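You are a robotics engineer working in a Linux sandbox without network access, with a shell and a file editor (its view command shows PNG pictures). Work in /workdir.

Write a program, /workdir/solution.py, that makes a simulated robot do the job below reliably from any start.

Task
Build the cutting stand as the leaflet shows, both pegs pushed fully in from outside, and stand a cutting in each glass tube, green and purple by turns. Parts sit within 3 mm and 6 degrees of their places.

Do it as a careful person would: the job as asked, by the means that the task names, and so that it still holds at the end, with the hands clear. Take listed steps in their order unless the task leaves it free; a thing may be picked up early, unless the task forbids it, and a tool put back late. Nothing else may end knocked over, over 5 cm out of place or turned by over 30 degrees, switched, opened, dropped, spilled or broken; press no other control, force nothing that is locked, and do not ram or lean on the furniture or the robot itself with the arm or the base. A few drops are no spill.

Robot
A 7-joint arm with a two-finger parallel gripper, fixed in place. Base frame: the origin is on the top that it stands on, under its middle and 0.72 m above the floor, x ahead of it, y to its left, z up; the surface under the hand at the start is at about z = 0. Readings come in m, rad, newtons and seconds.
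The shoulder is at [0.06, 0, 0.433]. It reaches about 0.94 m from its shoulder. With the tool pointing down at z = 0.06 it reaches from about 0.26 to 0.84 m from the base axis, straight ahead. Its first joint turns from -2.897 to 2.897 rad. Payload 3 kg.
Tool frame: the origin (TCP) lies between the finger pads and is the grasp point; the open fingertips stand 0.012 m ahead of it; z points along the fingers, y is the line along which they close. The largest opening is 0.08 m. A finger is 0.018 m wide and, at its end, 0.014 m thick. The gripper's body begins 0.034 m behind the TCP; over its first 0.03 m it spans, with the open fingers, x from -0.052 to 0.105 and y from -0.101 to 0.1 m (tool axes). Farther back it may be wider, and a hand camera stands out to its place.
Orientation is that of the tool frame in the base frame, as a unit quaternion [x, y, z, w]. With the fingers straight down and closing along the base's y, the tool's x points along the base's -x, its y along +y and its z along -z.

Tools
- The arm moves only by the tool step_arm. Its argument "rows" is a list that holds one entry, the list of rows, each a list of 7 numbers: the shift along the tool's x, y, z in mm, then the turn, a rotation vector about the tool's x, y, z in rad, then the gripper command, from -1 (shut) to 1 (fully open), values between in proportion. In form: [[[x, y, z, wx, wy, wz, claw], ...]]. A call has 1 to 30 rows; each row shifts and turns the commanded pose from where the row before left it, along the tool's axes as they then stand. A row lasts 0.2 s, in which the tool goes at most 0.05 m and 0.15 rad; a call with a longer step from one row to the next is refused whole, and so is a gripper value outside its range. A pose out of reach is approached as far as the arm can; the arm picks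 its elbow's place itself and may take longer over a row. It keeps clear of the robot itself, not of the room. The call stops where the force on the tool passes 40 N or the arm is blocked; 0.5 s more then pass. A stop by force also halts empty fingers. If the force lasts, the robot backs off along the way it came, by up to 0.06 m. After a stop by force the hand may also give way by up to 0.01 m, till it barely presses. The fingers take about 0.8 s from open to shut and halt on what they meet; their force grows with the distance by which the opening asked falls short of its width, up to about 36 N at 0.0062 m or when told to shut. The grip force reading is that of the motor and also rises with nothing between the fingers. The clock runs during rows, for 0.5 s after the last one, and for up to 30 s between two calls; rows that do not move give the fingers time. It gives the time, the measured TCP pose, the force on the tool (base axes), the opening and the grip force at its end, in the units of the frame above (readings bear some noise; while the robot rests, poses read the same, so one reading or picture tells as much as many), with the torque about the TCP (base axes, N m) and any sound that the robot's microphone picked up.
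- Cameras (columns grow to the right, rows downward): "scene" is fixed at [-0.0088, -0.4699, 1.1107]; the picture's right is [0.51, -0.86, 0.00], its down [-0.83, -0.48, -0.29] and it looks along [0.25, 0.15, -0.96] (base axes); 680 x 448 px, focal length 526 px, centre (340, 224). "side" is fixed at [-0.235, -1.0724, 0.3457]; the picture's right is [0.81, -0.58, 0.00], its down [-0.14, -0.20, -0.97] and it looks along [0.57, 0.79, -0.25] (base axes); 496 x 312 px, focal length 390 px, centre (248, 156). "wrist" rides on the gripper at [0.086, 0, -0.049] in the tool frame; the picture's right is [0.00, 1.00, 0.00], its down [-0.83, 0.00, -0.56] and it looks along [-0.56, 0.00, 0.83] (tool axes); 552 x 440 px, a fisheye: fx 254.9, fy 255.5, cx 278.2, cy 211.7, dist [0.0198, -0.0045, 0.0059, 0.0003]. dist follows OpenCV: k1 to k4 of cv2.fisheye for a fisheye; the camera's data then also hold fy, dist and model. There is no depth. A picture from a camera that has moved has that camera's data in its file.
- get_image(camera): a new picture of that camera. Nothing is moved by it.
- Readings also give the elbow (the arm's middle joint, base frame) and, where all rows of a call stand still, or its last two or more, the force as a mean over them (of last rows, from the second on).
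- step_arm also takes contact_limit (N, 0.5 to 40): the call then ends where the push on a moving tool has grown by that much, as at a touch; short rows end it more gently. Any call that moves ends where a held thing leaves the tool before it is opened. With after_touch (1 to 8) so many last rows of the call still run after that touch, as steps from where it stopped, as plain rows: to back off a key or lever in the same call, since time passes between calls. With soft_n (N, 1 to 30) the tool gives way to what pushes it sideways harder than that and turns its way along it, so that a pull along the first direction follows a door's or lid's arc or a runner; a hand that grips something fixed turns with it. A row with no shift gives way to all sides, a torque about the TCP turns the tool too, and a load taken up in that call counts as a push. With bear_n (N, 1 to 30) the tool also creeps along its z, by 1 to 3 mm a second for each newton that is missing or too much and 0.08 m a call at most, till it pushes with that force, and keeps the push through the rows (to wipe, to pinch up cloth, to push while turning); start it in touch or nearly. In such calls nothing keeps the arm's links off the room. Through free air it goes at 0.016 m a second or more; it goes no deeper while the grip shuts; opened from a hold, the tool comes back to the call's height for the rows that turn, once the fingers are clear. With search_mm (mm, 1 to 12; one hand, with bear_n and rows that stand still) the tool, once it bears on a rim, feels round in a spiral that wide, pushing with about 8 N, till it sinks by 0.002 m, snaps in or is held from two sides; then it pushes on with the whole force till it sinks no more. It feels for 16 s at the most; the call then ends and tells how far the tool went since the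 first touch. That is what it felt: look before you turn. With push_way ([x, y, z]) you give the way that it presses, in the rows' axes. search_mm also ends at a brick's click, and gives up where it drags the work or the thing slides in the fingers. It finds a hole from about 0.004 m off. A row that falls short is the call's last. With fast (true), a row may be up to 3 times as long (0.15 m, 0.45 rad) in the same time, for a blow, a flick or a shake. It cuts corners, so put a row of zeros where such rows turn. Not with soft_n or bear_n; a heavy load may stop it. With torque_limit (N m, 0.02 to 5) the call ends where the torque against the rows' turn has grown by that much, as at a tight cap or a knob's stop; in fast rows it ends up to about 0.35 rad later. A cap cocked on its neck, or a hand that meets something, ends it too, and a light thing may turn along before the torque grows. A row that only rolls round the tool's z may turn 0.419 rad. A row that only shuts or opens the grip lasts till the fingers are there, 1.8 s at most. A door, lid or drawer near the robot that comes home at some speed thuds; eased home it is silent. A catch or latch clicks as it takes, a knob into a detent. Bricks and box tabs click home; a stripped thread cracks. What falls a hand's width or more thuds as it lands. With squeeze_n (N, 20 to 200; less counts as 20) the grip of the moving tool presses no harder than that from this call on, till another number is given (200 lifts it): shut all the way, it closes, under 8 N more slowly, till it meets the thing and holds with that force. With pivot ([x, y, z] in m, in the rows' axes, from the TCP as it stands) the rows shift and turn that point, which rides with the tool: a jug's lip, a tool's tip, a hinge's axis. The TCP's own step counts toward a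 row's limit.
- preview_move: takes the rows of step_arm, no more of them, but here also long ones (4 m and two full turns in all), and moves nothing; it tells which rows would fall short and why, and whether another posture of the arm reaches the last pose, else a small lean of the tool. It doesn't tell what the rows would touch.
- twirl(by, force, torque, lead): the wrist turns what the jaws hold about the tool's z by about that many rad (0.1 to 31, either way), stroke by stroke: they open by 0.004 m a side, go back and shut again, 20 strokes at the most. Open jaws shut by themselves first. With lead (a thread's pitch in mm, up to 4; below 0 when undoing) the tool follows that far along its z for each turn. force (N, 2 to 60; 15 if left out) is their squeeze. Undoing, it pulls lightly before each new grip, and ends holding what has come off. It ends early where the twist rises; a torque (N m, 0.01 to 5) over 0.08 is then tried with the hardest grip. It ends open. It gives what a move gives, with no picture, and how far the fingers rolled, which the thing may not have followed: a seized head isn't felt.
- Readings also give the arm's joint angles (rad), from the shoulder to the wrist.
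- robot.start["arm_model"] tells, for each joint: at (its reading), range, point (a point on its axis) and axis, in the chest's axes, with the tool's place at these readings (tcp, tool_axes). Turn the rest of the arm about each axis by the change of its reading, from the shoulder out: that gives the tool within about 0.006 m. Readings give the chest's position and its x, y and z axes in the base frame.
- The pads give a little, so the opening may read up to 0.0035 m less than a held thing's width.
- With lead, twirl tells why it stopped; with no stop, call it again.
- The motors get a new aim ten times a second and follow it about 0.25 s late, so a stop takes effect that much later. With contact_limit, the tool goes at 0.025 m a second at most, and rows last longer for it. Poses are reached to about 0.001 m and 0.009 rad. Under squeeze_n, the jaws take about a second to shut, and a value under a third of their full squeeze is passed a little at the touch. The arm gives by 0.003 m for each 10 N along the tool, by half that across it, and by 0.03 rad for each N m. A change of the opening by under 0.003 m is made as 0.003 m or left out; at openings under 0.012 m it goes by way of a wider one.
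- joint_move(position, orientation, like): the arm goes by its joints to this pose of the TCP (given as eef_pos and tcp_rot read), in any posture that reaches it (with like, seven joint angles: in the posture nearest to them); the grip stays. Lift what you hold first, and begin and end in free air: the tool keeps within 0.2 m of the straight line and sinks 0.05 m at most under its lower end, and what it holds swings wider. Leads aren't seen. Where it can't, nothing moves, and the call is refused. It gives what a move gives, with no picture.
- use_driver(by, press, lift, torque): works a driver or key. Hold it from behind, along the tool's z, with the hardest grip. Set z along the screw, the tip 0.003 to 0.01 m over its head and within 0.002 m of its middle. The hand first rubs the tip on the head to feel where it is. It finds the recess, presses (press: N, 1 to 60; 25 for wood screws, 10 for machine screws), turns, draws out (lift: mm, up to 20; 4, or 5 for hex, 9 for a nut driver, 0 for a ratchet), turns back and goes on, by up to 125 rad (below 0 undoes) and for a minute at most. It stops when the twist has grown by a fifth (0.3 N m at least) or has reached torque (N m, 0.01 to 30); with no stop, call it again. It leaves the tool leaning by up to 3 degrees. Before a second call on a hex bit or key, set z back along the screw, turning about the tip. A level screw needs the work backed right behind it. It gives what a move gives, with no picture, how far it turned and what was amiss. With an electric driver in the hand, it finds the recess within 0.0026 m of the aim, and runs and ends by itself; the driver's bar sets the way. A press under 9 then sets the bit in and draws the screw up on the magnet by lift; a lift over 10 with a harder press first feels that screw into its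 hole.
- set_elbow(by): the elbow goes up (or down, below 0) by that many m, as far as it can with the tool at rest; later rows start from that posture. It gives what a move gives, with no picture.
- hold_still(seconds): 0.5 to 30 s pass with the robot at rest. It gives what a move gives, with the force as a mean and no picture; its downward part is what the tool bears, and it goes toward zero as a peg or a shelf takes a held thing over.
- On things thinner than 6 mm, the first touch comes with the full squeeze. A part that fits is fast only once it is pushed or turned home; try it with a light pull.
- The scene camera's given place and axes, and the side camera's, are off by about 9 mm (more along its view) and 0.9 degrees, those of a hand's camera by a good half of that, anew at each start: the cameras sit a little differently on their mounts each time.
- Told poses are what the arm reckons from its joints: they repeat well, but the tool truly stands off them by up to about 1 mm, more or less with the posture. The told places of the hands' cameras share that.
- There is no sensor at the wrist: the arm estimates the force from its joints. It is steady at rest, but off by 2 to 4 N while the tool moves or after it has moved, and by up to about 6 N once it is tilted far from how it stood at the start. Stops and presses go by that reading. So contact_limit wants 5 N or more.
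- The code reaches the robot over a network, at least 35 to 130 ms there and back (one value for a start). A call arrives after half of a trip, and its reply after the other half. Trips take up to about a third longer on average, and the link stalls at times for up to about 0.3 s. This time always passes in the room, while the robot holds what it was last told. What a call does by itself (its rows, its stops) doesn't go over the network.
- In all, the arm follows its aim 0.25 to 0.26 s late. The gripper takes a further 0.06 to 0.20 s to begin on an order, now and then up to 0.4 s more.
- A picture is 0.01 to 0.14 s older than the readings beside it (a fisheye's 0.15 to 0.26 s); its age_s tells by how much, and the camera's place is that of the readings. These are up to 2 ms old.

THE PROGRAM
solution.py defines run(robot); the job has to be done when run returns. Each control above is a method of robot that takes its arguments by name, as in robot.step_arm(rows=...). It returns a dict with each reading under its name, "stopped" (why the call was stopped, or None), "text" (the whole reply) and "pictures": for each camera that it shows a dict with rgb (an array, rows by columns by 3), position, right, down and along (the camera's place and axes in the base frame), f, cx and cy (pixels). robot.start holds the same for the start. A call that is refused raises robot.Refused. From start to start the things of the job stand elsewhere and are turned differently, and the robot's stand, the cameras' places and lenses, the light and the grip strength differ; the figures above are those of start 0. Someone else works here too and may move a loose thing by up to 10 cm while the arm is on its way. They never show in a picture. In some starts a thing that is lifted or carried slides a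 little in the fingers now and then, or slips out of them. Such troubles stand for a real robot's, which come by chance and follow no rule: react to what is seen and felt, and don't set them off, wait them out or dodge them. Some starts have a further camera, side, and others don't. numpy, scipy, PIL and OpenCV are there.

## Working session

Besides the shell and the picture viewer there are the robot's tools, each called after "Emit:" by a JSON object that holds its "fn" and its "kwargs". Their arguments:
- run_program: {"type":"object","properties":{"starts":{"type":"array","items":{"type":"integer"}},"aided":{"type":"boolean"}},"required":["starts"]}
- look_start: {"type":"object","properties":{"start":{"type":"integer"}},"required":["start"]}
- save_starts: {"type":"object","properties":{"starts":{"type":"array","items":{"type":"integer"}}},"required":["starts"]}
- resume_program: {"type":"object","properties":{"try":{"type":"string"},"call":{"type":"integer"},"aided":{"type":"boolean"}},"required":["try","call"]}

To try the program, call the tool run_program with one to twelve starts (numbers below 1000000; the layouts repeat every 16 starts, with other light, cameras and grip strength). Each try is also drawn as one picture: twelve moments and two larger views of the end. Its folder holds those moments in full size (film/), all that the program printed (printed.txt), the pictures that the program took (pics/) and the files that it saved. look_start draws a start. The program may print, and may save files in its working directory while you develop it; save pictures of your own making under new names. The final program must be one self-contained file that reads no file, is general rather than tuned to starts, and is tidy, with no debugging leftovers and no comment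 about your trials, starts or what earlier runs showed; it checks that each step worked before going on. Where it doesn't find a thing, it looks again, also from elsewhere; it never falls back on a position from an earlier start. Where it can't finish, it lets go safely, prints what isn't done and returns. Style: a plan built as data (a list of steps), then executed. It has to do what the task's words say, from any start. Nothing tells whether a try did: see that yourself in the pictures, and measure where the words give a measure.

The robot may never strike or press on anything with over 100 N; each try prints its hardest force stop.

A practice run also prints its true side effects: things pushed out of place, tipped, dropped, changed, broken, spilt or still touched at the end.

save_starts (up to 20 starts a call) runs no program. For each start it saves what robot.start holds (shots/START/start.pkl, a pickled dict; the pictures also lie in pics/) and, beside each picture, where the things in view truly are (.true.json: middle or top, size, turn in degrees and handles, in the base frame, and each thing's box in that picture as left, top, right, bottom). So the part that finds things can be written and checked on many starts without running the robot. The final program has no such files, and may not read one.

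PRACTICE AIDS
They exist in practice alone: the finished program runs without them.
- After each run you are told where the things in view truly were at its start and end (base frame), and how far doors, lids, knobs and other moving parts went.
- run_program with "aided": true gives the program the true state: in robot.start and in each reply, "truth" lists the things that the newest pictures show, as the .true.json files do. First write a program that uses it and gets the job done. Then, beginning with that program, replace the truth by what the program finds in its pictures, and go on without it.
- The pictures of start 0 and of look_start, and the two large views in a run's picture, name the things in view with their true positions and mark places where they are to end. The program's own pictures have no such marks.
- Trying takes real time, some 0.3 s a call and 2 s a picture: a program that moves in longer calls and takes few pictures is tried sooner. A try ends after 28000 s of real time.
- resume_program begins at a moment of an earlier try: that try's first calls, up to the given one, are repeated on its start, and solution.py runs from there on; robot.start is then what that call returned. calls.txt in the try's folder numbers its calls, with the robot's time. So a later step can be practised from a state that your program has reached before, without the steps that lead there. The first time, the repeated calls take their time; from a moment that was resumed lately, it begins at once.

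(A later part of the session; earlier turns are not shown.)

```bash
cd /workdir && cat src/70_bench.py src/90_run.py devtail.py build.sh dev.py util.py
```

```text
# ---------------------------------------------------------------- what stands where

FLAT = spread([8, 8, 0.8], [0.25, 0.25, 4])     # a thing that lies on the table, its place roughly known
MOUNT_SPREAD = spread([5, 5, 9], 0.8)


def turned(yaw):
    return pose(turn=np.multiply.outer(yaw, EZ))


def spot(x, y, z, yaw=0.0):
    """A pose from mm and degrees."""
    return pose(np.array([x, y, z]) * MM, yaw * DEG * EZ)


class Bench:
    """The things on the table as far as they are known, and ways to look at them and to get about among them."""

    def __init__(self, arm):
        self.arm = arm
        self.table = Body("table", table_shape())
        self.bodies = [self.table, Body("mounting", mounting_shape())]
        self.board, self.tray = Body("board", board_shape()), Body("tray", tray_shape())
        self.base, self.leaflet = Body("base", base_shape()), Body("leaflet", leaflet_shape())
        self.parts = [Body("lower rail", rail_shape(40.6), spot(0, 0, 20), self.tray, "lower rail"),
                      Body("top rail", rail_shape(28.8), spot(0, 87, 20), self.tray, "top rail")]
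        self.parts += [Body("end", end_shape(), spot(x, -90, 26, 90), self.tray, "end") for x in (5, 85)]
        self.parts += [Body("peg", peg_shape(), spot(x, -92.5, 15, 90), self.tray, "peg") for x in (-112, -67)]
        self.parts += [Body("tube", tube_shape(), spot(x, 0, SHEET), self.board, "tube") for x in RACK_HOLES]
        self.counter = Body("counter", counter_shape(), parent=self.board)

    def group(self, body):
        """A body with all that ride on it."""
        return [body] + [b for b in self.parts + [self.counter] if b is not body and body in b.chain()]

    def held(self):
        return [body for body in self.bodies if body.parent is self.arm.hand]

    def room(self, without=()):
        return Room([body for body in self.bodies if body.parent is not self.arm.hand and body not in without])

    def loads(self):
        return [(self.arm.hand.shape, np.eye(4))] + [(body.shape, body.T) for body in self.held()]

    def go(self, q):
        """Takes the arm to a posture through free air."""
        for _ in range(4):
            start = self.arm.q
            for route in itertools.islice(self.room().routes(start, q, self.loads()), 6):
                for stop in route:
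                    if not self.arm.swing(stop):
                        break
                    if self.arm.stopped:
                        raise Trouble(f"the arm was stopped on its way: {self.arm.stopped}")
                else:
                    return
                if self.arm.q is not start:
                    break
            else:
                break
        raise Trouble("no free way for the arm")

    def vantage(self, points, distance, taken=(), floor=0.0, steep=1.0):
        """A posture from which the hand's camera sees these points, from another side than the views taken."""
        centre, lens = points.mean(0), self.arm.first["wrist"]
        sides = [EZ] + [np.cos(up * DEG) * heading(round_ * DEG) + np.sin(up * DEG) * EZ
                        for up in (75, 60, 45, 30) for round_ in range(0, 360, 30)]
        options = list(itertools.product(sides, (1, 0.75, 1.35), np.arange(8) * 45 * DEG))
        side, scale, roll = (np.array(column) for column in zip(*options))
        cameras = np.array([frame(centre + s * k * distance, -s, np.cross(s, EX + 0.01 * EY)) for s, k, _ in options])
        tools = cameras @ turned(roll) @ inv(CAMERA)
        cost = 2 * np.abs(np.log(scale)) + steep * np.arccos(side[:, 2]) ** 2
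        for view in taken:
            cost += 3 * np.exp((side @ unit(view.eye - centre) - 1) / 0.12) + 0.3 * tools[:, :3, 0] @ view.tool[:3, 0]
        room, loads = self.room(), self.loads()
        able = np.nonzero(within_reach(tools) & (tools[:, 2, 3] > floor))[0]
        able = able[room.load_gap(tools[able], loads) > SWING_MARGIN]
        least, best = np.inf, None
        for index in able[np.argsort(cost[able])][:260]:
            if cost[index] > least:
                break
            total = cost[index] + 6 * (1 - lens.imagined(tools[index]).shows(points, self.bodies).mean())
            if total < least:
                effort, path = room.posture_path([tools[index]], loads, self.arm.q)
                if total + 0.6 * effort < least:
                    least, best = total + 0.6 * effort, path[0]
        if best is None:
            raise Trouble("no place to look from")
        return best

    def look_at(self, points, distance, taken=(), floor=0.0, steep=1.0):
        self.go(self.vantage(points, distance, taken, floor, steep))
        return self.arm.look()

    @staticmethod
    def patch(T, x, y, z):
        """A grid of points in a body's axes, given by their ranges in mm."""
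        return carry(T, np.array(list(itertools.product(np.linspace(*x, 5), np.linspace(*y, 4), [z]))) * MM)

    # ------------------------------------------------------------ the first survey

    def spy(self, body, rest, views, centre, reach, yaws, cell):
        """Looks for a large thing with its riders in each of the views. Tells how well the best find matches."""
        members = [b for b in self.group(body) if b.kind not in ("peg", "tube")]
        others = [b for b in self.bodies if b not in members]
        best, place = 0.0, body.T
        for view in views:
            for _, T in scan(members, [rest], centre, reach, yaws, [view], cell, 3):
                if any(gap(T, b.T)[0] < 0.17 for b in (self.board, self.tray, self.base) if b in others):
                    continue
                body.T = T
                found = fit([view], [(body, T, spread(8, [1, 1, 4]))], others + members, (5, 3, 2)).values()
                count = sum(match.count for match in found)
                quality = sum(match.share * match.count for match in found) / (count + 0.04 * len(body.shape.points) + 1)
                if quality > best:
                    best, place = quality, turned(yaw_of(body.T)) @ rest
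                    place[:2, 3] = body.T[:2, 3]
        body.T = place
        return best

    def find_layout(self):
        """Finds the board, the tray, the base and the leaflet roughly, from high above."""
        arm, scene = self.arm, self.arm.first["scene"]
        middle = scene.on_level(scene.centre, 0)
        if arm.T[2, 3] < 0.35:
            arm.glide([moved(arm.T, (0.36 - arm.T[2, 3]) * EZ)], 0.1)
        ceiling = Body("unknown", Shape(opaque=False).solid([-2000, -2000, 0], [2000, 2000, 290]))
        ceiling.T = frame(SHOULDER * [1, 1, 0], EZ, middle - SHOULDER) @ spot(2130, 0, 0)
        self.bodies.append(ceiling)
        wanted = [(self.board, np.eye(4)), (self.tray, np.eye(4)), (self.base, spot(0, 0, BASE_TOP))]
        places = [middle + 0.25 * heading(angle * DEG) * (angle > 0) for angle in (0, 360, 120, 240, 60, 180, 300)]
        views, taken = [scene], []
        for place in places:
            taken.append(self.look_at(self.patch(pose(place), (-200, 200), (-200, 200), 0), 0.52, taken[-1:], 0.33, 3))
            views = views[len(taken) > 1:] + [taken[-1], arm.look("scene")]
            for body, rest in wanted:
                if body not in self.bodies and self.spy(body, rest, views, middle, 0.65, np.arange(120) * 3 * DEG, 0.004) > 0.76:
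                    self.bodies += self.group(body)
            if self.board in self.bodies and self.leaflet not in self.bodies:
                behind, yaws = carry(self.board.T, [-0.28, 0.25, 0]), yaw_of(self.board.T) + steps(24, 2) * DEG
                if self.spy(self.leaflet, LEAFLET_LEAN, views + taken[:-1], behind, 0.26, yaws, 0.004) > 0.76:
                    self.bodies.append(self.leaflet)
            missing = [body.name for body in (self.board, self.tray, self.base, self.leaflet) if body not in self.bodies]
            if not missing:
                self.bodies.remove(ceiling)
                return taken
            views = views[:1] if len(taken) == 1 else []
        raise Trouble("not found: " + ", ".join(missing))

    def survey(self):
        """Measures where everything stands, and with that how the hand's camera truly sits."""
        views = self.find_layout()
        large = (self.board, self.tray, self.base, self.leaflet)
        rests = dict(zip(large, (np.eye(4), np.eye(4), spot(0, 0, BASE_TOP), LEAFLET_LEAN)))
        mount = self.arm.mounts["wrist"]
        tour = [(self.tray, ((-130, 130), (-110, 110), 25), 0.27, 2), (self.base, ((-135, 135), (-40, 40), 1), 0.26, 1),
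                (self.board, ((-190, 190), (-40, 300), 20), 0.36, 4)]
        for body, area, distance, count in tour:
            taken = []
            for _ in range(count):
                taken.append(self.look_at(self.patch(body.T, *area), distance, taken, 0.2))
                views.append(taken[-1])
                if len(taken) == 1:
                    self.spy(body, rests[body], taken, body.T[:3, 3], 0.13, yaw_of(body.T) + steps(30, 1.5) * DEG, 0.002)
                    if len(views) < 4:
                        for other in large:
                            if other is not body:
                                self.spy(other, rests[other], views[:1], other.T[:3, 3], 0.05,
                                         yaw_of(other.T) + steps(4.5, 1.5) * DEG, 0.003)
                free = [(b, self.levelled(b, rests[b]), FLAT if b is not self.leaflet else spread(4, 1)) for b in large]
                found = fit(views, free + [(mount, np.eye(4), MOUNT_SPREAD)], self.bodies, (7, 5, 3, 2))
                print("survey", len(views), (twist(mount.T) * 1000).round(1), {b.name: (round(m.share, 2), m.count) for b, m in found.items()})
        return views

    @staticmethod
    def levelled(body, rest):
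        """The pose in which a body would rest exactly."""
        T = turned(yaw_of(body.T)) @ rest
        T[:2, 3] = body.T[:2, 3]
        return T


def run(robot):
    bench = Bench(Arm(robot))
    bench.survey()
    bench.arm.look("scene")


# dev recorder
import pickle as _pickle, time as _time, traceback as _tb
class _Rec:
    def __init__(s, r):
        s.r, s.start, s.Refused, s.f, s.n = r, r.start, r.Refused, open('rec.pkl', 'wb'), 0
        _pickle.dump(('start', {}, dict(r.start)), s.f)
    def __getattr__(s, name):
        def call(**kw):
            s.n += 1
            try:
                out = getattr(s.r, name)(**kw)
            except s.Refused as e:
                _pickle.dump((name, kw, str(e)), s.f); s.f.flush(); print(f'  [{s.n}] REFUSED {name}: {e}'); raise
            _pickle.dump((name, kw, dict(out)), s.f); s.f.flush()
            if name != 'get_image' and out.get('stopped'): print(f'  [{s.n}] t={out.get("time_s")} {name} stopped: {out["stopped"]} F={out.get("force")}')
            if name != 'get_image' and out.get('sound'): print(f'  [{s.n}] sound: {out["sound"]}')
            return out
        return call
_run = run
def run(robot):
    t = _time.time()
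    try:
        _run(_Rec(robot))
    except Exception:
        print(_tb.format_exc())
    print('real', round(_time.time() - t), 'cpu', round(_time.process_time()))
#!/bin/bash
cd /workdir; cat src/*.py > solution.py
if [ "$1" != final ]; then cat devtail.py >> solution.py; fi
[ -n "$2" ] && cat $2 >> solution.py
python -c "import ast;ast.parse(open('solution.py').read())" && wc -l solution.py
import glob,pickle,sys,json,time
_src=''.join(open(f).read() for f in sorted(glob.glob('/workdir/src/*.py')))
exec(compile(_src,'solution_dev','exec'))
from sheet import sheet
from PIL import Image
np.set_printoptions(precision=3,suppress=True,linewidth=170)
def draw(view,bodies,others=(),zoom=2,gain=1.0,flip=True,crop=None):
    im=cv2.resize(np.clip(view.rgb*gain,0,255).astype(np.uint8),None,fx=zoom,fy=zoom,interpolation=cv2.INTER_CUBIC)
    for b in bodies:
        P=view.edges(b,list(bodies)+list(others))
        held=b.chain()[-1].name=='hand'
        if getattr(b,'colour',None) is not None:
            P=np.array([[0,0,z] for z in range(0,158,6)]+[[0,y,132] for y in (-34,-22,-10,10,22,34)])*MM
            P=np.repeat(carry(b.at(view.tool),P)[:,None],5,1)
        if not len(P): continue
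        uv=(view.project(P)+.5)*zoom-.5
        for u in uv[:,2]:
            if np.abs(u).max()<1e4: cv2.circle(im,tuple(int(x*16) for x in u),12 if zoom>1 else 6,(255,0,0) if held or getattr(b,'colour',None) else (0,255,0),-1,cv2.LINE_AA,4)
    if crop is not None: im=im[crop[1]*zoom:crop[3]*zoom,crop[0]*zoom:crop[2]*zoom]
    return im[::-1,::-1] if flip and view.dist is not None else im
def toolof(o):
    T=pose(o['eef_pos']); T[:3,:3]=Rotation.from_quat(o['tcp_rot']).as_matrix(); return T
def P(x,y,z,yaw): return pose([x,y,z],[0,0,yaw*DEG])
def show(T): return np.concatenate([T[:3,3]*1000,Rotation.from_matrix(T[:3,:3]).as_euler('xyz',degrees=True)]).round(2)
def orth(view,T,xr,yr,res,grid=10,gain=1.0):
    """plane z=0 of pose T; ranges in mm; y up"""
    from PIL import ImageDraw
    xs=np.arange(xr[0],xr[1],res);ys=np.arange(yr[1],yr[0],-res)
    X,Y=np.meshgrid(xs,ys)
    uv=view.project(carry(T,np.stack([X,Y,0*X],-1)*MM)).astype(np.float32)
    im=np.clip(cv2.remap(view.rgb,uv[...,0],uv[...,1],cv2.INTER_CUBIC)*gain,0,255).astype(np.uint8)
    if grid:
        I=Image.fromarray(im);D=ImageDraw.Draw(I,'RGBA')
        for x in np.arange(np.ceil(xr[0]/grid)*grid,xr[1],grid):
            c=(x-xr[0])/res; D.line([(c,0),(c,len(ys))],fill=(0,255,255,45)); D.text((c+1,0),f'{x:.0f}',fill=(255,255,0))
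        for y in np.arange(np.ceil(yr[0]/grid)*grid,yr[1],grid):
            c=(yr[1]-y)/res; D.line([(0,c),(len(xs),c)],fill=(0,255,255,45)); D.text((0,c),f'{y:.0f}',fill=(255,255,0))
        im=np.array(I)
    return im
def true_bodies(s):
    from util import truth
    t=truth(s); g=lambda n:[x for x in t if x['name']==n]
    out={}
    b=g('cutting stand base')[0]; out['base']=Body('base',base_shape(),P(*b['centre'][:2],.022,b['yaw']))
    lo=np.array(g('lower rail')[0]['centre']); 
    if g('top rail'): y=unit((np.array(g('top rail')[0]['centre'])-lo)*[1,1,0])
    else: y=unit((lo-np.array(b['centre']))*[1,1,0])
    yw=g('lower rail')[0]['yaw']
    if heading((yw+90)*DEG)@y<0: yw+=180
    T=P(lo[0],lo[1],0,yw); out['tray']=Body('tray',tray_shape(),T)
    out['low']=Body('low',rail_shape(40.6),T@pose([0,0,.02])); out['top']=Body('top',rail_shape(28.8),T@pose([0,.087,.02]))
    for k,x in enumerate((5,85)): out[f'end{k}']=Body('end',end_shape(),T@P(x*MM,-.09,.026,90))
    for k,x in enumerate((-112,-67)): out[f'peg{k}']=Body('peg',peg_shape(),T@P(x*MM,-.0926,.015,90))
    tb=np.array([x['centre'] for x in g('glass tube')]); c=tb.mean(0); x=unit(tb[-1]-tb[0])
    if x@(c-lo)<0: x=-x
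    T=frame([c[0],c[1],0],EZ,x); out['board']=Body('board',board_shape(),T)
    for k in range(5):
        out[f'tube{k}']=Body('tube',tube_shape(),T@pose([(k-2)*.05,0,.008]))
    return out
def records(run):
    f=open(glob.glob(f'/workdir/runs/{run}*/rec.pkl')[0],'rb'); out=[]
    while True:
        try: out.append(pickle.load(f))
        except Exception: return out
class EndOfReplay(BaseException): pass
class Replay:
    class Refused(Exception): pass
    def __init__(s,run,stop=None):
        s.L=records(run); s.start=s.L[0][2]; s.n=0; s.stop=stop
    def __getattr__(s,name):
        def call(**kw):
            s.n+=1
            if s.n>=len(s.L) or (s.stop and s.n>s.stop): raise EndOfReplay()
            n,k,o=s.L[s.n]
            if n!=name: print('DIVERGED at',s.n,n,name); raise EndOfReplay()
            if isinstance(o,str): raise s.Refused(o)
            return o
        return call
import numpy as np, pickle, json, cv2
from PIL import Image
def load(s): return pickle.load(open(f'/workdir/shots/{s}/start.pkl','rb'))
def truth(s):
    seen={}
    for c in ['scene','side','wrist']:
        try: t=json.load(open(f'/workdir/shots/{s}/pics/000_{c}.true.json'))
        except Exception: continue
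        for th in t['things']: seen[(th['name'],tuple(th['centre']))]=th
    return [seen[k] for k in sorted(seen)]
def Rc(p): return np.array([p['right'],p['down'],p['along']],float)
def ray(p,uv):
    uv=np.asarray(uv,float)
    x=(uv[...,0]-p['cx'])/p['f']; y=(uv[...,1]-p['cy'])/p.get('fy',p['f'])
    if p.get('model')=='fisheye':
        td=np.hypot(x,y); k=p['dist']; t=td.copy()
        for _ in range(10): t=td/(1+k[0]*t**2+k[1]*t**4+k[2]*t**6+k[3]*t**8)
        s=np.sin(t)/np.maximum(td,1e-9); d=np.stack([x*s,y*s,np.cos(t)],-1)
    else:
        d=np.stack([x,y,np.ones_like(x)],-1); d/=np.linalg.norm(d,axis=-1,keepdims=True)
    return d@Rc(p)
def proj(p,P):
    c=(np.asarray(P,float)-p['position'])@Rc(p).T
    if p.get('model')=='fisheye':
        r=np.hypot(c[...,0],c[...,1]); t=np.arctan2(r,c[...,2]); k=p['dist']
        s=t*(1+k[0]*t**2+k[1]*t**4+k[2]*t**6+k[3]*t**8)/np.maximum(r,1e-9)
    else: s=1/c[...,2]
    return np.stack([p['cx']+p['f']*c[...,0]*s,p['cy']+p.get('fy',p['f'])*c[...,1]*s],-1)
def onz(p,uv,z):
    d=ray(p,uv); o=np.asarray(p['position']); return o+d*((z-o[2])/d[...,2])[...,None]
def tri(obs):
    A=np.zeros((3,3));b=np.zeros(3)
    for p,uv in obs:
        d=ray(p,uv);M=np.eye(3)-np.outer(d,d);A+=M;b+=M@np.asarray(p['position'])
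    return np.linalg.solve(A,b)
from scipy.spatial.transform import Rotation as Rot
from PIL import ImageDraw
def ortho(p,O,ex,ey,xr,yr,res,grid=None,gain=1.0):
    """image with columns along ex and rows along ey; ranges in mm"""
    xs=np.arange(xr[0],xr[1],res);ys=np.arange(yr[0],yr[1],res)
    X,Y=np.meshgrid(xs,ys)
    P=np.asarray(O)+(X[...,None]*np.asarray(ex)+Y[...,None]*np.asarray(ey))/1000
    uv=proj(p,P).astype(np.float32)
    im=cv2.remap(p['rgb'],uv[...,0],uv[...,1],cv2.INTER_CUBIC)
    im=np.clip(im.astype(float)*gain,0,255).astype(np.uint8)
    if grid:
        I=Image.fromarray(im);D=ImageDraw.Draw(I,'RGBA')
        for x in np.arange(np.ceil(xr[0]/grid)*grid,xr[1],grid):
            c=(x-xr[0])/res; D.line([(c,0),(c,len(ys))],fill=(0,255,255,50)); D.text((c+1,0),f'{x:.0f}',fill=(255,255,0))
        for y in np.arange(np.ceil(yr[0]/grid)*grid,yr[1],grid):
            c=(y-yr[0])/res; D.line([(0,c),(len(xs),c)],fill=(0,255,255,50)); D.text((0,c),f'{y:.0f}',fill=(255,255,0))
        im=np.array(I)
    return im
def tool(o): return np.array(o['eef_pos']),Rot.from_quat(o['tcp_rot']).as_matrix()
```

Emit:
{"fn": "run_program", "kwargs": {"starts": [1,2,3,4,5,6,8]}}

```text
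start 1: the program ran to its end; ended at 57 s after 26 calls; force stops 0; side effects: none; picture: runs/006_start1/film.png
truly, at the start (base frame, m): cutting stand base middle [0.556, 0.071, 0.011], turned 50.0 degrees; stand end middle [0.293, -0.028, 0.067], turned 32.0 degrees; cross peg middle [0.396, -0.196, 0.015], turned -119.0 degrees; stand end middle [0.335, -0.096, 0.067], turned 32.0 degrees; cross peg middle [0.372, -0.158, 0.015], turned -119.0 degrees; lower rail middle [0.261, -0.148, 0.02], turned 122.0 degrees; top rail middle [0.187, -0.194, 0.02], turned 122.0 degrees; glass tube middle [0.689, 0.216, 0.066], turned 45.0 degrees; mint cutting middle [0.545, 0.285, 0.009], turned 15.0 degrees; glass tube middle [0.725, 0.251, 0.066], turned 45.0 degrees; inch plant cutting middle [0.652, 0.485, 0.011], turned -51.0 degrees; glass tube middle [0.76, 0.287, 0.066], turned 45.0 degrees; mint cutting middle [0.642, 0.334, 0.086], turned 45.0 degrees; glass tube middle [0.795, 0.322, 0.066], turned 45.0 degrees; inch plant cutting middle [0.697, 0.424, 0.056], turned -171.0 degrees; glass tube middle [0.831, 0.357, 0.066], turned 45.0 degrees
truly, at the end (base frame, m): cutting stand base middle [0.556, 0.071, 0.011], turned 50.0 degrees; stand end middle [0.293, -0.028, 0.067], turned 32.0 degrees; cross peg middle [0.396, -0.196, 0.015], turned -119.0 degrees; stand end middle [0.335, -0.096, 0.067], turned 32.0 degrees; cross peg middle [0.372, -0.158, 0.015], turned -119.0 degrees; lower rail middle [0.261, -0.148, 0.02], turned 122.0 degrees; top rail middle [0.187, -0.194, 0.02], turned 122.0 degrees; glass tube middle [0.689, 0.216, 0.066], turned 45.0 degrees; mint cutting middle [0.545, 0.285, 0.009], turned 15.0 degrees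; glass tube middle [0.725, 0.251, 0.066], turned 45.0 degrees; inch plant cutting middle [0.652, 0.485, 0.011], turned -51.0 degrees; glass tube middle [0.76, 0.287, 0.066], turned 45.0 degrees; mint cutting middle [0.642, 0.334, 0.086], turned 45.0 degrees; glass tube middle [0.795, 0.322, 0.066], turned 45.0 degrees; inch plant cutting middle [0.697, 0.424, 0.056], turned -171.0 degrees; glass tube middle [0.831, 0.357, 0.066], turned 45.0 degrees
survey 2 [-0.9  0.8 -1.5 -8.7  6.2 -0.4] {'board': (0.85, 199), 'tube': (0.79, 33), 'counter': (0.0, 0), 'tray': (0.91, 164), 'lower rail': (0.88, 367), 'top rail': (0.98, 295), 'end': (0.83, 106), 'peg': (0.77, 41), 'base': (0.88, 274), 'leaflet': (0.84, 204)}
survey 3 [ -0.6   0.2  -1.4 -10.4   5.5   0.3] {'board': (0.84, 212), 'tube': (0.78, 33), 'counter': (0.0, 0), 'tray': (0.94, 253), 'lower rail': (0.88, 565), 'top rail': (0.98, 534), 'end': (0.85, 136), 'peg': (0.86, 77), 'base': (0.89, 408), 'leaflet': (0.84, 323)}
survey 4 [-1.1 -0.5  0.3 -9.3  7.7 -1.7] {'board': (0.89, 454), 'tube': (0.68, 37), 'counter': (0.0, 0), 'tray': (0.94, 310), 'lower rail': (0.88, 613), 'top rail': (0.98, 621), 'end': (0.84, 195), 'peg': (0.84, 77), 'base': (0.89, 594), 'leaflet': (0.85, 423)}
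survey 5 [-1.7  0.3 -0.3 -7.8  9.3 -2.6] {'board': (0.9, 690), 'tube': (0.77, 71), 'counter': (0.0, 0), 'tray': (0.94, 308), 'lower rail': (0.88, 611), 'top rail': (0.98, 598), 'end': (0.84, 192), 'peg': (0.83, 76), 'base': (0.89, 689), 'leaflet': (0.86, 475)}
survey 6 [-1.6 -0.1  0.1 -8.4  9.1 -2.4] {'board': (0.9, 928), 'tube': (0.81, 103), 'counter': (0.0, 0), 'tray': (0.94, 309), 'lower rail': (0.87, 609), 'top rail': (0.98, 609), 'end': (0.84, 195), 'peg': (0.85, 76), 'base': (0.89, 812), 'leaflet': (0.85, 577)}
survey 7 [-1.5 -0.1  0.1 -8.4  9.  -2.4] {'board': (0.88, 1179), 'tube': (0.82, 136), 'counter': (0.0, 0), 'tray': (0.94, 309), 'lower rail': (0.87, 610), 'top rail': (0.98, 606), 'end': (0.83, 195), 'peg': (0.83, 76), 'base': (0.88, 891), 'leaflet': (0.86, 651)}
survey 8 [-1.5 -0.4  0.2 -9.2  8.9 -2.3] {'board': (0.84, 1434), 'tube': (0.81, 169), 'counter': (0.0, 0), 'tray': (0.93, 379), 'lower rail': (0.87, 648), 'top rail': (0.97, 625), 'end': (0.83, 221), 'peg': (0.8, 77), 'base': (0.86, 1044), 'leaflet': (0.87, 761)}
real 93 cpu 25

start 2: the program ran to its end; ended at 52 s after 27 calls; force stops 0; side effects: none; picture: runs/006_start2/film.png
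truly, at the start (base frame, m): cutting stand base middle [0.241, -0.281, 0.011], turned -89.0 degrees; stand end middle [0.365, -0.058, 0.067], turned -88.0 degrees; cross peg middle [0.168, -0.065, 0.015], turned 122.0 degrees; stand end middle [0.285, -0.061, 0.067], turned -88.0 degrees; cross peg middle [0.213, -0.063, 0.015], turned 122.0 degrees; lower rail middle [0.277, 0.028, 0.02], turned 2.0 degrees; top rail middle [0.273, 0.115, 0.02], turned 2.0 degrees; glass tube middle [0.22, -0.56, 0.066], turned -93.0 degrees; mint cutting middle [0.308, -0.546, 0.013], turned 121.0 degrees; glass tube middle [0.217, -0.61, 0.066], turned -93.0 degrees; inch plant cutting middle [0.28, -0.743, 0.012], turned -5.0 degrees; glass tube middle [0.214, -0.66, 0.066], turned -93.0 degrees; mint cutting middle [0.334, -0.617, 0.086], turned -93.0 degrees; glass tube middle [0.211, -0.71, 0.066], turned -93.0 degrees; inch plant cutting middle [0.383, -0.792, 0.013], turned 152.0 degrees; glass tube middle [0.208, -0.76, 0.066], turned -93.0 degrees
truly, at the end (base frame, m): cutting stand base middle [0.241, -0.281, 0.011], turned -89.0 degrees; stand end middle [0.365, -0.058, 0.067], turned -88.0 degrees; cross peg middle [0.168, -0.065, 0.015], turned 122.0 degrees; stand end middle [0.285, -0.061, 0.067], turned -88.0 degrees; cross peg middle [0.213, -0.063, 0.015], turned 122.0 degrees; lower rail middle [0.277, 0.028, 0.02], turned 2.0 degrees; top rail middle [0.273, 0.115, 0.02], turned 2.0 degrees; glass tube middle [0.22, -0.56, 0.066], turned -93.0 degrees; mint cutting middle [0.308, -0.546, 0.013], turned 121.0 degrees; glass tube middle [0.217, -0.61, 0.066], turned -93.0 degrees; inch plant cutting middle [0.28, -0.743, 0.012], turned -5.0 degrees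; glass tube middle [0.214, -0.66, 0.066], turned -93.0 degrees; mint cutting middle [0.334, -0.617, 0.086], turned -93.0 degrees; glass tube middle [0.211, -0.71, 0.066], turned -93.0 degrees; inch plant cutting middle [0.383, -0.792, 0.013], turned 152.0 degrees; glass tube middle [0.208, -0.76, 0.066], turned -93.0 degrees
survey 2 [  2.7  -2.4 -12.4  -3.   -0.8  -3. ] {'board': (0.83, 242), 'tube': (0.48, 33), 'counter': (0.0, 0), 'tray': (0.43, 107), 'lower rail': (0.54, 152), 'top rail': (0.7, 192), 'end': (0.87, 82), 'peg': (0.31, 40), 'base': (0.82, 198), 'leaflet': (0.88, 149)}
survey 3 [  3.3  -3.6 -13.5  -6.9   4.    4.3] {'board': (0.83, 245), 'tube': (0.5, 33), 'counter': (0.0, 0), 'tray': (0.46, 184), 'lower rail': (0.61, 274), 'top rail': (0.7, 372), 'end': (0.65, 153), 'peg': (0.33, 75), 'base': (0.62, 313), 'leaflet': (0.87, 150)}
survey 4 [  7.6  -0.3 -13.1  -7.6  -4.3   5.9] {'board': (0.82, 393), 'tube': (0.46, 33), 'counter': (0.0, 0), 'tray': (0.49, 249), 'lower rail': (0.65, 393), 'top rail': (0.8, 518), 'end': (0.65, 243), 'peg': (0.29, 110), 'base': (0.9, 494), 'leaflet': (0.91, 190)}
survey 5 [  7.9   0.2 -12.8  -6.9  -4.4   4.9] {'board': (0.8, 616), 'tube': (0.66, 68), 'counter': (0.0, 0), 'tray': (0.51, 242), 'lower rail': (0.67, 375), 'top rail': (0.81, 514), 'end': (0.87, 246), 'peg': (0.35, 113), 'base': (0.9, 523), 'leaflet': (0.91, 312)}
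survey 6 [  7.7   0.1 -12.9  -7.   -4.1   4.7] {'board': (0.77, 870), 'tube': (0.58, 96), 'counter': (0.0, 0), 'tray': (0.51, 242), 'lower rail': (0.68, 373), 'top rail': (0.81, 513), 'end': (0.87, 249), 'peg': (0.37, 113), 'base': (0.9, 558), 'leaflet': (0.93, 394)}
survey 7 [  7.7   0.  -12.8  -7.3  -4.3   4.8] {'board': (0.81, 1104), 'tube': (0.63, 128), 'counter': (0.0, 0), 'tray': (0.52, 249), 'lower rail': (0.68, 373), 'top rail': (0.81, 514), 'end': (0.86, 249), 'peg': (0.35, 113), 'base': (0.91, 707), 'leaflet': (0.92, 522)}
survey 8 [  7.6   0.3 -12.9  -6.7  -3.9   4.8] {'board': (0.81, 1338), 'tube': (0.65, 160), 'counter': (0.0, 0), 'tray': (0.52, 248), 'lower rail': (0.68, 374), 'top rail': (0.81, 513), 'end': (0.87, 248), 'peg': (0.36, 113), 'base': (0.91, 797), 'leaflet': (0.92, 618)}
real 88 cpu 24

start 3: the program ran to its end; ended at 55 s after 26 calls; force stops 0; side effects: none; picture: runs/006_start3/film.png
truly, at the start (base frame, m): cutting stand base middle [0.35, 0.313, 0.011], turned 85.0 degrees; stand end middle [0.223, 0.087, 0.067], turned 91.0 degrees; cross peg middle [0.42, 0.088, 0.015], turned -60.0 degrees; stand end middle [0.303, 0.088, 0.067], turned 91.0 degrees; cross peg middle [0.375, 0.088, 0.015], turned -60.0 degrees; lower rail middle [0.309, -0.002, 0.02], turned -179.0 degrees; top rail middle [0.31, -0.089, 0.02], turned -179.0 degrees; glass tube middle [0.335, 0.54, 0.066], turned 90.0 degrees; mint cutting middle [0.212, 0.497, 0.011], turned 85.0 degrees; glass tube middle [0.335, 0.59, 0.066], turned 90.0 degrees; inch plant cutting middle [0.218, 0.692, 0.086], turned 94.0 degrees; glass tube middle [0.335, 0.64, 0.066], turned 90.0 degrees; mint cutting middle [0.194, 0.625, 0.05], turned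 -165.0 degrees; glass tube middle [0.335, 0.69, 0.066], turned 90.0 degrees; inch plant cutting middle [0.14, 0.829, 0.008], turned -63.0 degrees; glass tube middle [0.335, 0.74, 0.066], turned 90.0 degrees
truly, at the end (base frame, m): cutting stand base middle [0.35, 0.313, 0.011], turned 85.0 degrees; stand end middle [0.223, 0.087, 0.067], turned 91.0 degrees; cross peg middle [0.42, 0.088, 0.015], turned -60.0 degrees; stand end middle [0.303, 0.088, 0.067], turned 91.0 degrees; cross peg middle [0.375, 0.088, 0.015], turned -60.0 degrees; lower rail middle [0.309, -0.002, 0.02], turned -179.0 degrees; top rail middle [0.31, -0.089, 0.02], turned -179.0 degrees; glass tube middle [0.335, 0.54, 0.066], turned 90.0 degrees; mint cutting middle [0.212, 0.497, 0.011], turned 85.0 degrees; glass tube middle [0.335, 0.59, 0.066], turned 90.0 degrees; inch plant cutting middle [0.218, 0.692, 0.086], turned 94.0 degrees; glass tube middle [0.335, 0.64, 0.066], turned 90.0 degrees; mint cutting middle [0.194, 0.625, 0.05], turned -165.0 degrees; glass tube middle [0.335, 0.69, 0.066], turned 90.0 degrees; inch plant cutting middle [0.14, 0.829, 0.008], turned -63.0 degrees; glass tube middle [0.335, 0.74, 0.066], turned 90.0 degrees
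survey 2 [-6.7 -3.7  3.6 -1.8 10.6 -1. ] {'board': (0.93, 242), 'tube': (0.87, 33), 'counter': (0.0, 0), 'tray': (0.78, 137), 'lower rail': (0.83, 327), 'top rail': (0.88, 308), 'end': (0.68, 103), 'peg': (0.96, 31), 'base': (0.79, 222), 'leaflet': (0.92, 144)}
survey 3 [-7.7 -5.7  3.7 -6.4 16.9  1.5] {'board': (0.83, 291), 'tube': (0.87, 33), 'counter': (0.0, 0), 'tray': (0.56, 225), 'lower rail': (0.62, 497), 'top rail': (0.62, 491), 'end': (0.56, 193), 'peg': (0.7, 55), 'base': (0.61, 348), 'leaflet': (0.89, 206)}
survey 4 [ -6.8  -5.8   2.7 -10.5  15.9   3.2] {'board': (0.7, 453), 'tube': (0.87, 33), 'counter': (0.0, 0), 'tray': (0.52, 281), 'lower rail': (0.62, 500), 'top rail': (0.64, 492), 'end': (0.57, 212), 'peg': (0.53, 81), 'base': (0.55, 541), 'leaflet': (0.85, 244)}
survey 5 [-6.2 -3.5  2.8 -6.3 17.9  5.6] {'board': (0.65, 656), 'tube': (0.55, 65), 'counter': (0.0, 0), 'tray': (0.57, 275), 'lower rail': (0.63, 496), 'top rail': (0.62, 492), 'end': (0.55, 209), 'peg': (0.51, 86), 'base': (0.57, 605), 'leaflet': (0.73, 381)}
survey 6 [-4.1  0.8  3.4  0.7 17.   6.7] {'board': (0.61, 887), 'tube': (0.58, 98), 'counter': (0.0, 0), 'tray': (0.72, 319), 'lower rail': (0.69, 542), 'top rail': (0.68, 516), 'end': (0.63, 247), 'peg': (0.63, 91), 'base': (0.64, 763), 'leaflet': (0.77, 500)}
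survey 7 [ 1.2  2.9  4.8  1.3 10.3  3.7] {'board': (0.9, 1102), 'tube': (0.91, 131), 'counter': (0.0, 0), 'tray': (0.94, 352), 'lower rail': (0.9, 535), 'top rail': (0.99, 541), 'end': (0.83, 231), 'peg': (0.9, 94), 'base': (0.88, 885), 'leaflet': (0.9, 656)}
survey 8 [ 1.3  2.9  4.8  1.4 10.1  3.6] {'board': (0.89, 1355), 'tube': (0.9, 164), 'counter': (0.0, 0), 'tray': (0.95, 354), 'lower rail': (0.9, 535), 'top rail': (0.99, 542), 'end': (0.84, 232), 'peg': (0.9, 94), 'base': (0.88, 953), 'leaflet': (0.88, 809)}
real 94 cpu 25

start 4: the program ran to its end; ended at 54 s after 26 calls; force stops 0; side effects: none; picture: runs/006_start4/film.png
truly, at the start (base frame, m): cutting stand base middle [0.334, 0.34, 0.011], turned 100.0 degrees; stand end middle [0.185, 0.098, 0.067], turned 92.0 degrees; cross peg middle [0.382, 0.103, 0.015], turned -59.0 degrees; stand end middle [0.265, 0.101, 0.067], turned 92.0 degrees; cross peg middle [0.337, 0.102, 0.015], turned -59.0 degrees; lower rail middle [0.272, 0.011, 0.02], turned -178.0 degrees; top rail middle [0.275, -0.076, 0.02], turned -178.0 degrees; glass tube middle [0.335, 0.59, 0.066], turned 90.0 degrees; mint cutting middle [0.226, 0.624, 0.071], turned -142.0 degrees; glass tube middle [0.335, 0.64, 0.066], turned 90.0 degrees; inch plant cutting middle [0.136, 0.747, 0.012], turned -63.0 degrees; glass tube middle [0.335, 0.69, 0.066], turned 90.0 degrees; mint cutting middle [0.221, 0.642, 0.086], turned 93.0 degrees; glass tube middle [0.335, 0.74, 0.066], turned 90.0 degrees; inch plant cutting middle [0.218, 0.789, 0.086], turned 90.0 degrees; glass tube middle [0.335, 0.79, 0.066], turned 90.0 degrees
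truly, at the end (base frame, m): cutting stand base middle [0.334, 0.34, 0.011], turned 100.0 degrees; stand end middle [0.185, 0.098, 0.067], turned 92.0 degrees; cross peg middle [0.382, 0.103, 0.015], turned -59.0 degrees; stand end middle [0.265, 0.101, 0.067], turned 92.0 degrees; cross peg middle [0.337, 0.102, 0.015], turned -59.0 degrees; lower rail middle [0.272, 0.011, 0.02], turned -178.0 degrees; top rail middle [0.275, -0.076, 0.02], turned -178.0 degrees; glass tube middle [0.335, 0.59, 0.066], turned 90.0 degrees; mint cutting middle [0.226, 0.624, 0.071], turned -142.0 degrees; glass tube middle [0.335, 0.64, 0.066], turned 90.0 degrees; inch plant cutting middle [0.136, 0.747, 0.012], turned -63.0 degrees; glass tube middle [0.335, 0.69, 0.066], turned 90.0 degrees; mint cutting middle [0.221, 0.642, 0.086], turned 93.0 degrees; glass tube middle [0.335, 0.74, 0.066], turned 90.0 degrees; inch plant cutting middle [0.218, 0.789, 0.086], turned 90.0 degrees; glass tube middle [0.335, 0.79, 0.066], turned 90.0 degrees
survey 2 [-1.3 -2.4  1.7  2.2  5.6 -4.1] {'board': (0.84, 252), 'tube': (0.53, 33), 'counter': (0.0, 0), 'tray': (0.87, 126), 'lower rail': (0.91, 316), 'top rail': (0.97, 302), 'end': (0.88, 90), 'peg': (0.83, 35), 'base': (0.83, 208), 'leaflet': (0.85, 180)}
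survey 3 [-1.2 -2.1  2.   5.5  3.  -6.8] {'board': (0.83, 264), 'tube': (0.56, 33), 'counter': (0.0, 0), 'tray': (0.91, 212), 'lower rail': (0.89, 484), 'top rail': (0.97, 483), 'end': (0.85, 180), 'peg': (0.87, 60), 'base': (0.83, 348), 'leaflet': (0.9, 247)}
survey 4 [-1.3 -2.   1.4  4.2  3.7 -5.5] {'board': (0.8, 473), 'tube': (0.56, 33), 'counter': (0.0, 0), 'tray': (0.91, 282), 'lower rail': (0.89, 573), 'top rail': (0.97, 484), 'end': (0.85, 266), 'peg': (0.84, 83), 'base': (0.84, 533), 'leaflet': (0.89, 322)}
survey 5 [-1.3 -2.   1.3  3.9  3.8 -5.3] {'board': (0.8, 704), 'tube': (0.59, 66), 'counter': (0.0, 0), 'tray': (0.91, 282), 'lower rail': (0.89, 572), 'top rail': (0.97, 485), 'end': (0.84, 266), 'peg': (0.84, 83), 'base': (0.85, 617), 'leaflet': (0.91, 427)}
survey 6 [-1.3 -2.   1.4  4.3  3.6 -5. ] {'board': (0.8, 961), 'tube': (0.69, 99), 'counter': (0.0, 0), 'tray': (0.89, 329), 'lower rail': (0.89, 599), 'top rail': (0.97, 510), 'end': (0.86, 319), 'peg': (0.84, 83), 'base': (0.84, 741), 'leaflet': (0.91, 553)}
survey 7 [-1.2 -2.3  1.9  3.9  3.3 -4.8] {'board': (0.82, 1204), 'tube': (0.7, 132), 'counter': (0.0, 0), 'tray': (0.89, 355), 'lower rail': (0.89, 599), 'top rail': (0.97, 511), 'end': (0.87, 328), 'peg': (0.84, 83), 'base': (0.85, 873), 'leaflet': (0.86, 731)}
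survey 8 [-1.2 -2.3  1.9  4.   3.2 -4.7] {'board': (0.8, 1457), 'tube': (0.69, 165), 'counter': (0.0, 0), 'tray': (0.89, 355), 'lower rail': (0.89, 600), 'top rail': (0.97, 510), 'end': (0.87, 329), 'peg': (0.84, 83), 'base': (0.86, 933), 'leaflet': (0.87, 825)}
real 93 cpu 26

start 5: the program ran to its end; ended at 54 s after 26 calls; force stops 0; side effects: none; picture: runs/006_start5/film.png
truly, at the start (base frame, m): cutting stand base middle [0.409, -0.316, 0.011], turned -1.0 degrees; stand end middle [0.187, -0.194, 0.067], turned 1.0 degrees; cross peg middle [0.189, -0.391, 0.015], turned -150.0 degrees; stand end middle [0.188, -0.274, 0.067], turned 1.0 degrees; cross peg middle [0.188, -0.346, 0.015], turned -150.0 degrees; lower rail middle [0.098, -0.281, 0.02], turned 91.0 degrees; top rail middle [0.011, -0.282, 0.02], turned 91.0 degrees; glass tube middle [0.64, -0.335, 0.066], turned 0.0 degrees; mint cutting middle [0.59, -0.231, 0.014], turned 22.0 degrees; glass tube middle [0.69, -0.335, 0.066], turned 0.0 degrees; inch plant cutting middle [0.789, -0.218, 0.086], turned 0.0 degrees; glass tube middle [0.74, -0.335, 0.066], turned 0.0 degrees; mint cutting middle [0.639, -0.135, 0.014], turned -106.0 degrees; glass tube middle [0.79, -0.335, 0.066], turned 0.0 degrees; inch plant cutting middle [0.839, -0.218, 0.086], turned 0.0 degrees; glass tube middle [0.84, -0.335, 0.066], turned 0.0 degrees
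truly, at the end (base frame, m): cutting stand base middle [0.409, -0.316, 0.011], turned -1.0 degrees; stand end middle [0.187, -0.194, 0.067], turned 1.0 degrees; cross peg middle [0.189, -0.391, 0.015], turned -150.0 degrees; stand end middle [0.188, -0.274, 0.067], turned 1.0 degrees; cross peg middle [0.188, -0.346, 0.015], turned -150.0 degrees; lower rail middle [0.098, -0.281, 0.02], turned 91.0 degrees; top rail middle [0.011, -0.282, 0.02], turned 91.0 degrees; glass tube middle [0.64, -0.335, 0.066], turned 0.0 degrees; mint cutting middle [0.59, -0.231, 0.014], turned 22.0 degrees; glass tube middle [0.69, -0.335, 0.066], turned 0.0 degrees; inch plant cutting middle [0.789, -0.218, 0.086], turned 0.0 degrees; glass tube middle [0.74, -0.335, 0.066], turned 0.0 degrees; mint cutting middle [0.639, -0.135, 0.014], turned -106.0 degrees; glass tube middle [0.79, -0.335, 0.066], turned 0.0 degrees; inch plant cutting middle [0.839, -0.218, 0.086], turned 0.0 degrees; glass tube middle [0.84, -0.335, 0.066], turned 0.0 degrees
survey 2 [-0.9 -0.1 -4.1 -2.4  2.4 -7.7] {'board': (0.82, 211), 'tube': (0.52, 12), 'counter': (0.0, 0), 'tray': (0.91, 165), 'lower rail': (0.87, 290), 'top rail': (0.97, 358), 'end': (0.83, 131), 'peg': (0.97, 41), 'base': (0.83, 274), 'leaflet': (0.87, 287)}
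survey 3 [ 3.  -1.1 -3.6 -1.7  1.7 -7.8] {'board': (0.85, 212), 'tube': (0.85, 1), 'counter': (0.0, 0), 'tray': (0.92, 240), 'lower rail': (0.87, 546), 'top rail': (0.97, 600), 'end': (0.8, 187), 'peg': (0.93, 76), 'base': (0.84, 328), 'leaflet': (0.87, 296)}
survey 4 [ 3.2 -0.9 -4.  -1.7  1.4 -7.8] {'board': (0.82, 375), 'tube': (0.0, 0), 'counter': (0.0, 0), 'tray': (0.91, 310), 'lower rail': (0.88, 652), 'top rail': (0.97, 727), 'end': (0.82, 251), 'peg': (0.92, 99), 'base': (0.85, 514), 'leaflet': (0.9, 393)}
survey 5 [ 3.2 -1.1 -3.6 -1.7  1.3 -7.7] {'board': (0.8, 615), 'tube': (0.64, 34), 'counter': (0.0, 0), 'tray': (0.91, 312), 'lower rail': (0.88, 652), 'top rail': (0.97, 727), 'end': (0.8, 251), 'peg': (0.91, 99), 'base': (0.85, 617), 'leaflet': (0.91, 505)}
survey 6 [ 3.3 -1.  -3.5 -1.8  0.9 -7.6] {'board': (0.8, 876), 'tube': (0.65, 67), 'counter': (0.0, 0), 'tray': (0.92, 312), 'lower rail': (0.88, 652), 'top rail': (0.97, 726), 'end': (0.79, 251), 'peg': (0.93, 99), 'base': (0.84, 661), 'leaflet': (0.91, 582)}
survey 7 [ 3.3 -1.  -3.5 -1.7  0.7 -7.6] {'board': (0.82, 1106), 'tube': (0.71, 99), 'counter': (0.0, 0), 'tray': (0.91, 343), 'lower rail': (0.88, 651), 'top rail': (0.97, 726), 'end': (0.78, 265), 'peg': (0.93, 99), 'base': (0.86, 833), 'leaflet': (0.91, 724)}
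survey 8 [ 3.4 -0.8 -3.6 -1.2  0.7 -7.7] {'board': (0.82, 1363), 'tube': (0.72, 133), 'counter': (0.0, 0), 'tray': (0.9, 392), 'lower rail': (0.89, 706), 'top rail': (0.97, 736), 'end': (0.79, 292), 'peg': (0.92, 100), 'base': (0.85, 975), 'leaflet': (0.91, 821)}
real 95 cpu 25

start 6: the program ran to its end; ended at 57 s after 27 calls; force stops 0; side effects: none; picture: runs/006_start6/film.png
truly, at the start (base frame, m): cutting stand base middle [0.314, 0.353, 0.011], turned 82.0 degrees; stand end middle [0.196, 0.102, 0.067], turned 94.0 degrees; cross peg middle [0.392, 0.113, 0.015], turned -57.0 degrees; stand end middle [0.275, 0.107, 0.067], turned 94.0 degrees; cross peg middle [0.347, 0.11, 0.015], turned -57.0 degrees; lower rail middle [0.286, 0.017, 0.02], turned -176.0 degrees; top rail middle [0.291, -0.07, 0.02], turned -176.0 degrees; glass tube middle [0.338, 0.603, 0.066], turned 91.0 degrees; mint cutting middle [0.192, 0.564, 0.013], turned 66.0 degrees; glass tube middle [0.337, 0.653, 0.066], turned 91.0 degrees; inch plant cutting middle [0.269, 0.783, 0.012], turned -165.0 degrees; glass tube middle [0.336, 0.703, 0.066], turned 91.0 degrees; mint cutting middle [0.071, 0.669, 0.013], turned -105.0 degrees; glass tube middle [0.335, 0.753, 0.066], turned 91.0 degrees; inch plant cutting middle [0.131, 0.83, 0.008], turned -52.0 degrees; glass tube middle [0.334, 0.803, 0.066], turned 91.0 degrees
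truly, at the end (base frame, m): cutting stand base middle [0.314, 0.353, 0.011], turned 82.0 degrees; stand end middle [0.196, 0.102, 0.067], turned 94.0 degrees; cross peg middle [0.392, 0.113, 0.015], turned -57.0 degrees; stand end middle [0.275, 0.107, 0.067], turned 94.0 degrees; cross peg middle [0.347, 0.11, 0.015], turned -57.0 degrees; lower rail middle [0.286, 0.017, 0.02], turned -176.0 degrees; top rail middle [0.291, -0.07, 0.02], turned -176.0 degrees; glass tube middle [0.338, 0.603, 0.066], turned 91.0 degrees; mint cutting middle [0.192, 0.564, 0.013], turned 66.0 degrees; glass tube middle [0.337, 0.653, 0.066], turned 91.0 degrees; inch plant cutting middle [0.269, 0.783, 0.012], turned -165.0 degrees; glass tube middle [0.336, 0.703, 0.066], turned 91.0 degrees; mint cutting middle [0.071, 0.669, 0.013], turned -105.0 degrees; glass tube middle [0.335, 0.753, 0.066], turned 91.0 degrees; inch plant cutting middle [0.131, 0.83, 0.008], turned -52.0 degrees; glass tube middle [0.334, 0.803, 0.066], turned 91.0 degrees
survey 2 [-2.4  0.2  4.1  0.4  7.8  0. ] {'board': (0.88, 329), 'tube': (0.67, 33), 'counter': (0.0, 0), 'tray': (0.92, 168), 'lower rail': (0.92, 284), 'top rail': (0.99, 307), 'end': (0.82, 141), 'peg': (0.9, 34), 'base': (0.88, 344), 'leaflet': (0.96, 225)}
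survey 3 [2.3 2.3 4.8 0.4 6.1 0.1] {'board': (0.89, 329), 'tube': (0.63, 33), 'counter': (0.0, 0), 'tray': (0.94, 243), 'lower rail': (0.92, 512), 'top rail': (0.97, 544), 'end': (0.84, 190), 'peg': (0.93, 63), 'base': (0.88, 354), 'leaflet': (0.94, 234)}
survey 4 [ 2.2  2.4  5.   1.1  6.5 -0.4] {'board': (0.86, 509), 'tube': (0.67, 33), 'counter': (0.0, 0), 'tray': (0.94, 306), 'lower rail': (0.92, 608), 'top rail': (0.98, 663), 'end': (0.86, 250), 'peg': (0.95, 84), 'base': (0.89, 541), 'leaflet': (0.95, 295)}
survey 5 [ 2.1  2.4  5.   1.2  6.6 -0.2] {'board': (0.87, 738), 'tube': (0.67, 66), 'counter': (0.0, 0), 'tray': (0.94, 307), 'lower rail': (0.92, 609), 'top rail': (0.98, 663), 'end': (0.86, 250), 'peg': (0.95, 84), 'base': (0.89, 662), 'leaflet': (0.94, 420)}
survey 6 [ 2.   2.4  5.   1.6  6.8 -0.3] {'board': (0.87, 989), 'tube': (0.62, 99), 'counter': (0.0, 0), 'tray': (0.94, 307), 'lower rail': (0.92, 609), 'top rail': (0.98, 662), 'end': (0.86, 250), 'peg': (0.95, 84), 'base': (0.89, 732), 'leaflet': (0.9, 540)}
survey 7 [ 2.   2.4  4.9  1.6  6.9 -0.3] {'board': (0.85, 1246), 'tube': (0.61, 132), 'counter': (0.0, 0), 'tray': (0.94, 307), 'lower rail': (0.92, 609), 'top rail': (0.98, 662), 'end': (0.85, 250), 'peg': (0.95, 84), 'base': (0.89, 780), 'leaflet': (0.91, 631)}
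survey 8 [ 2.   2.4  4.9  1.6  7.  -0.4] {'board': (0.85, 1495), 'tube': (0.67, 165), 'counter': (0.0, 0), 'tray': (0.94, 353), 'lower rail': (0.92, 637), 'top rail': (0.97, 691), 'end': (0.86, 298), 'peg': (0.95, 84), 'base': (0.88, 932), 'leaflet': (0.91, 756)}
real 98 cpu 25

start 8: the program ran to its end; ended at 58 s after 27 calls; force stops 0; side effects: none; picture: runs/006_start8/film.png
truly, at the start (base frame, m): cutting stand base middle [0.22, -0.108, 0.011], turned -103.0 degrees; stand end middle [0.352, 0.122, 0.067], turned -86.0 degrees; cross peg middle [0.156, 0.11, 0.015], turned 123.0 degrees; stand end middle [0.272, 0.117, 0.067], turned -86.0 degrees; cross peg middle [0.201, 0.113, 0.015], turned 123.0 degrees; lower rail middle [0.262, 0.206, 0.02], turned 4.0 degrees; top rail middle [0.256, 0.293, 0.02], turned 4.0 degrees; glass tube middle [0.215, -0.34, 0.066], turned -90.0 degrees; mint cutting middle [0.315, -0.283, 0.01], turned -68.0 degrees; glass tube middle [0.215, -0.39, 0.066], turned -90.0 degrees; inch plant cutting middle [0.332, -0.49, 0.086], turned -90.0 degrees; glass tube middle [0.215, -0.44, 0.066], turned -90.0 degrees; mint cutting middle [0.448, -0.414, 0.014], turned 142.0 degrees; glass tube middle [0.215, -0.49, 0.066], turned -90.0 degrees; inch plant cutting middle [0.363, -0.581, 0.013], turned 107.0 degrees; glass tube middle [0.215, -0.54, 0.066], turned -90.0 degrees
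truly, at the end (base frame, m): cutting stand base middle [0.22, -0.108, 0.011], turned -103.0 degrees; stand end middle [0.352, 0.122, 0.067], turned -86.0 degrees; cross peg middle [0.156, 0.11, 0.015], turned 123.0 degrees; stand end middle [0.272, 0.117, 0.067], turned -86.0 degrees; cross peg middle [0.201, 0.113, 0.015], turned 123.0 degrees; lower rail middle [0.262, 0.206, 0.02], turned 4.0 degrees; top rail middle [0.256, 0.293, 0.02], turned 4.0 degrees; glass tube middle [0.215, -0.34, 0.066], turned -90.0 degrees; mint cutting middle [0.315, -0.283, 0.01], turned -68.0 degrees; glass tube middle [0.215, -0.39, 0.066], turned -90.0 degrees; inch plant cutting middle [0.332, -0.49, 0.086], turned -90.0 degrees; glass tube middle [0.215, -0.44, 0.066], turned -90.0 degrees; mint cutting middle [0.448, -0.414, 0.014], turned 142.0 degrees; glass tube middle [0.215, -0.49, 0.066], turned -90.0 degrees; inch plant cutting middle [0.363, -0.581, 0.013], turned 107.0 degrees; glass tube middle [0.215, -0.54, 0.066], turned -90.0 degrees
survey 2 [-0.1 -0.9 -1.6  2.5 -4.1 -0.9] {'board': (0.87, 205), 'tube': (0.0, 0), 'counter': (0.0, 0), 'tray': (0.93, 135), 'lower rail': (0.88, 358), 'top rail': (0.98, 356), 'end': (0.84, 97), 'peg': (0.94, 51), 'base': (0.89, 227), 'leaflet': (0.91, 141)}
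survey 3 [ 0.6 -0.6 -1.   2.3 -3.3 -5.6] {'board': (0.88, 236), 'tube': (0.0, 0), 'counter': (0.0, 0), 'tray': (0.93, 223), 'lower rail': (0.88, 518), 'top rail': (0.98, 572), 'end': (0.86, 192), 'peg': (0.97, 77), 'base': (0.9, 303), 'leaflet': (0.91, 157)}
survey 4 [ 0.5 -0.7 -1.   2.  -3.2 -5.7] {'board': (0.87, 368), 'tube': (0.0, 0), 'counter': (0.0, 0), 'tray': (0.93, 295), 'lower rail': (0.88, 628), 'top rail': (0.98, 574), 'end': (0.87, 251), 'peg': (0.97, 100), 'base': (0.89, 494), 'leaflet': (0.92, 234)}
survey 5 [ 0.6 -0.8 -0.7  2.1 -3.2 -5.6] {'board': (0.83, 613), 'tube': (0.65, 33), 'counter': (0.0, 0), 'tray': (0.93, 362), 'lower rail': (0.88, 628), 'top rail': (0.98, 574), 'end': (0.87, 258), 'peg': (0.95, 109), 'base': (0.89, 688), 'leaflet': (0.91, 326)}
survey 6 [ 0.6 -0.9 -0.6  2.  -2.9 -5.8] {'board': (0.82, 873), 'tube': (0.67, 66), 'counter': (0.0, 0), 'tray': (0.92, 403), 'lower rail': (0.88, 678), 'top rail': (0.98, 609), 'end': (0.86, 268), 'peg': (0.93, 109), 'base': (0.87, 806), 'leaflet': (0.86, 517)}
survey 7 [ 0.6 -0.8 -0.7  2.1 -3.  -5.7] {'board': (0.83, 1122), 'tube': (0.69, 99), 'counter': (0.0, 0), 'tray': (0.92, 403), 'lower rail': (0.88, 677), 'top rail': (0.98, 610), 'end': (0.86, 268), 'peg': (0.93, 109), 'base': (0.87, 875), 'leaflet': (0.86, 629)}
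survey 8 [ 0.6 -0.8 -0.7  2.2 -2.9 -5.8] {'board': (0.83, 1383), 'tube': (0.73, 128), 'counter': (0.0, 0), 'tray': (0.92, 403), 'lower rail': (0.88, 676), 'top rail': (0.98, 609), 'end': (0.86, 268), 'peg': (0.93, 109), 'base': (0.86, 935), 'leaflet': (0.87, 703)}
real 98 cpu 25
```

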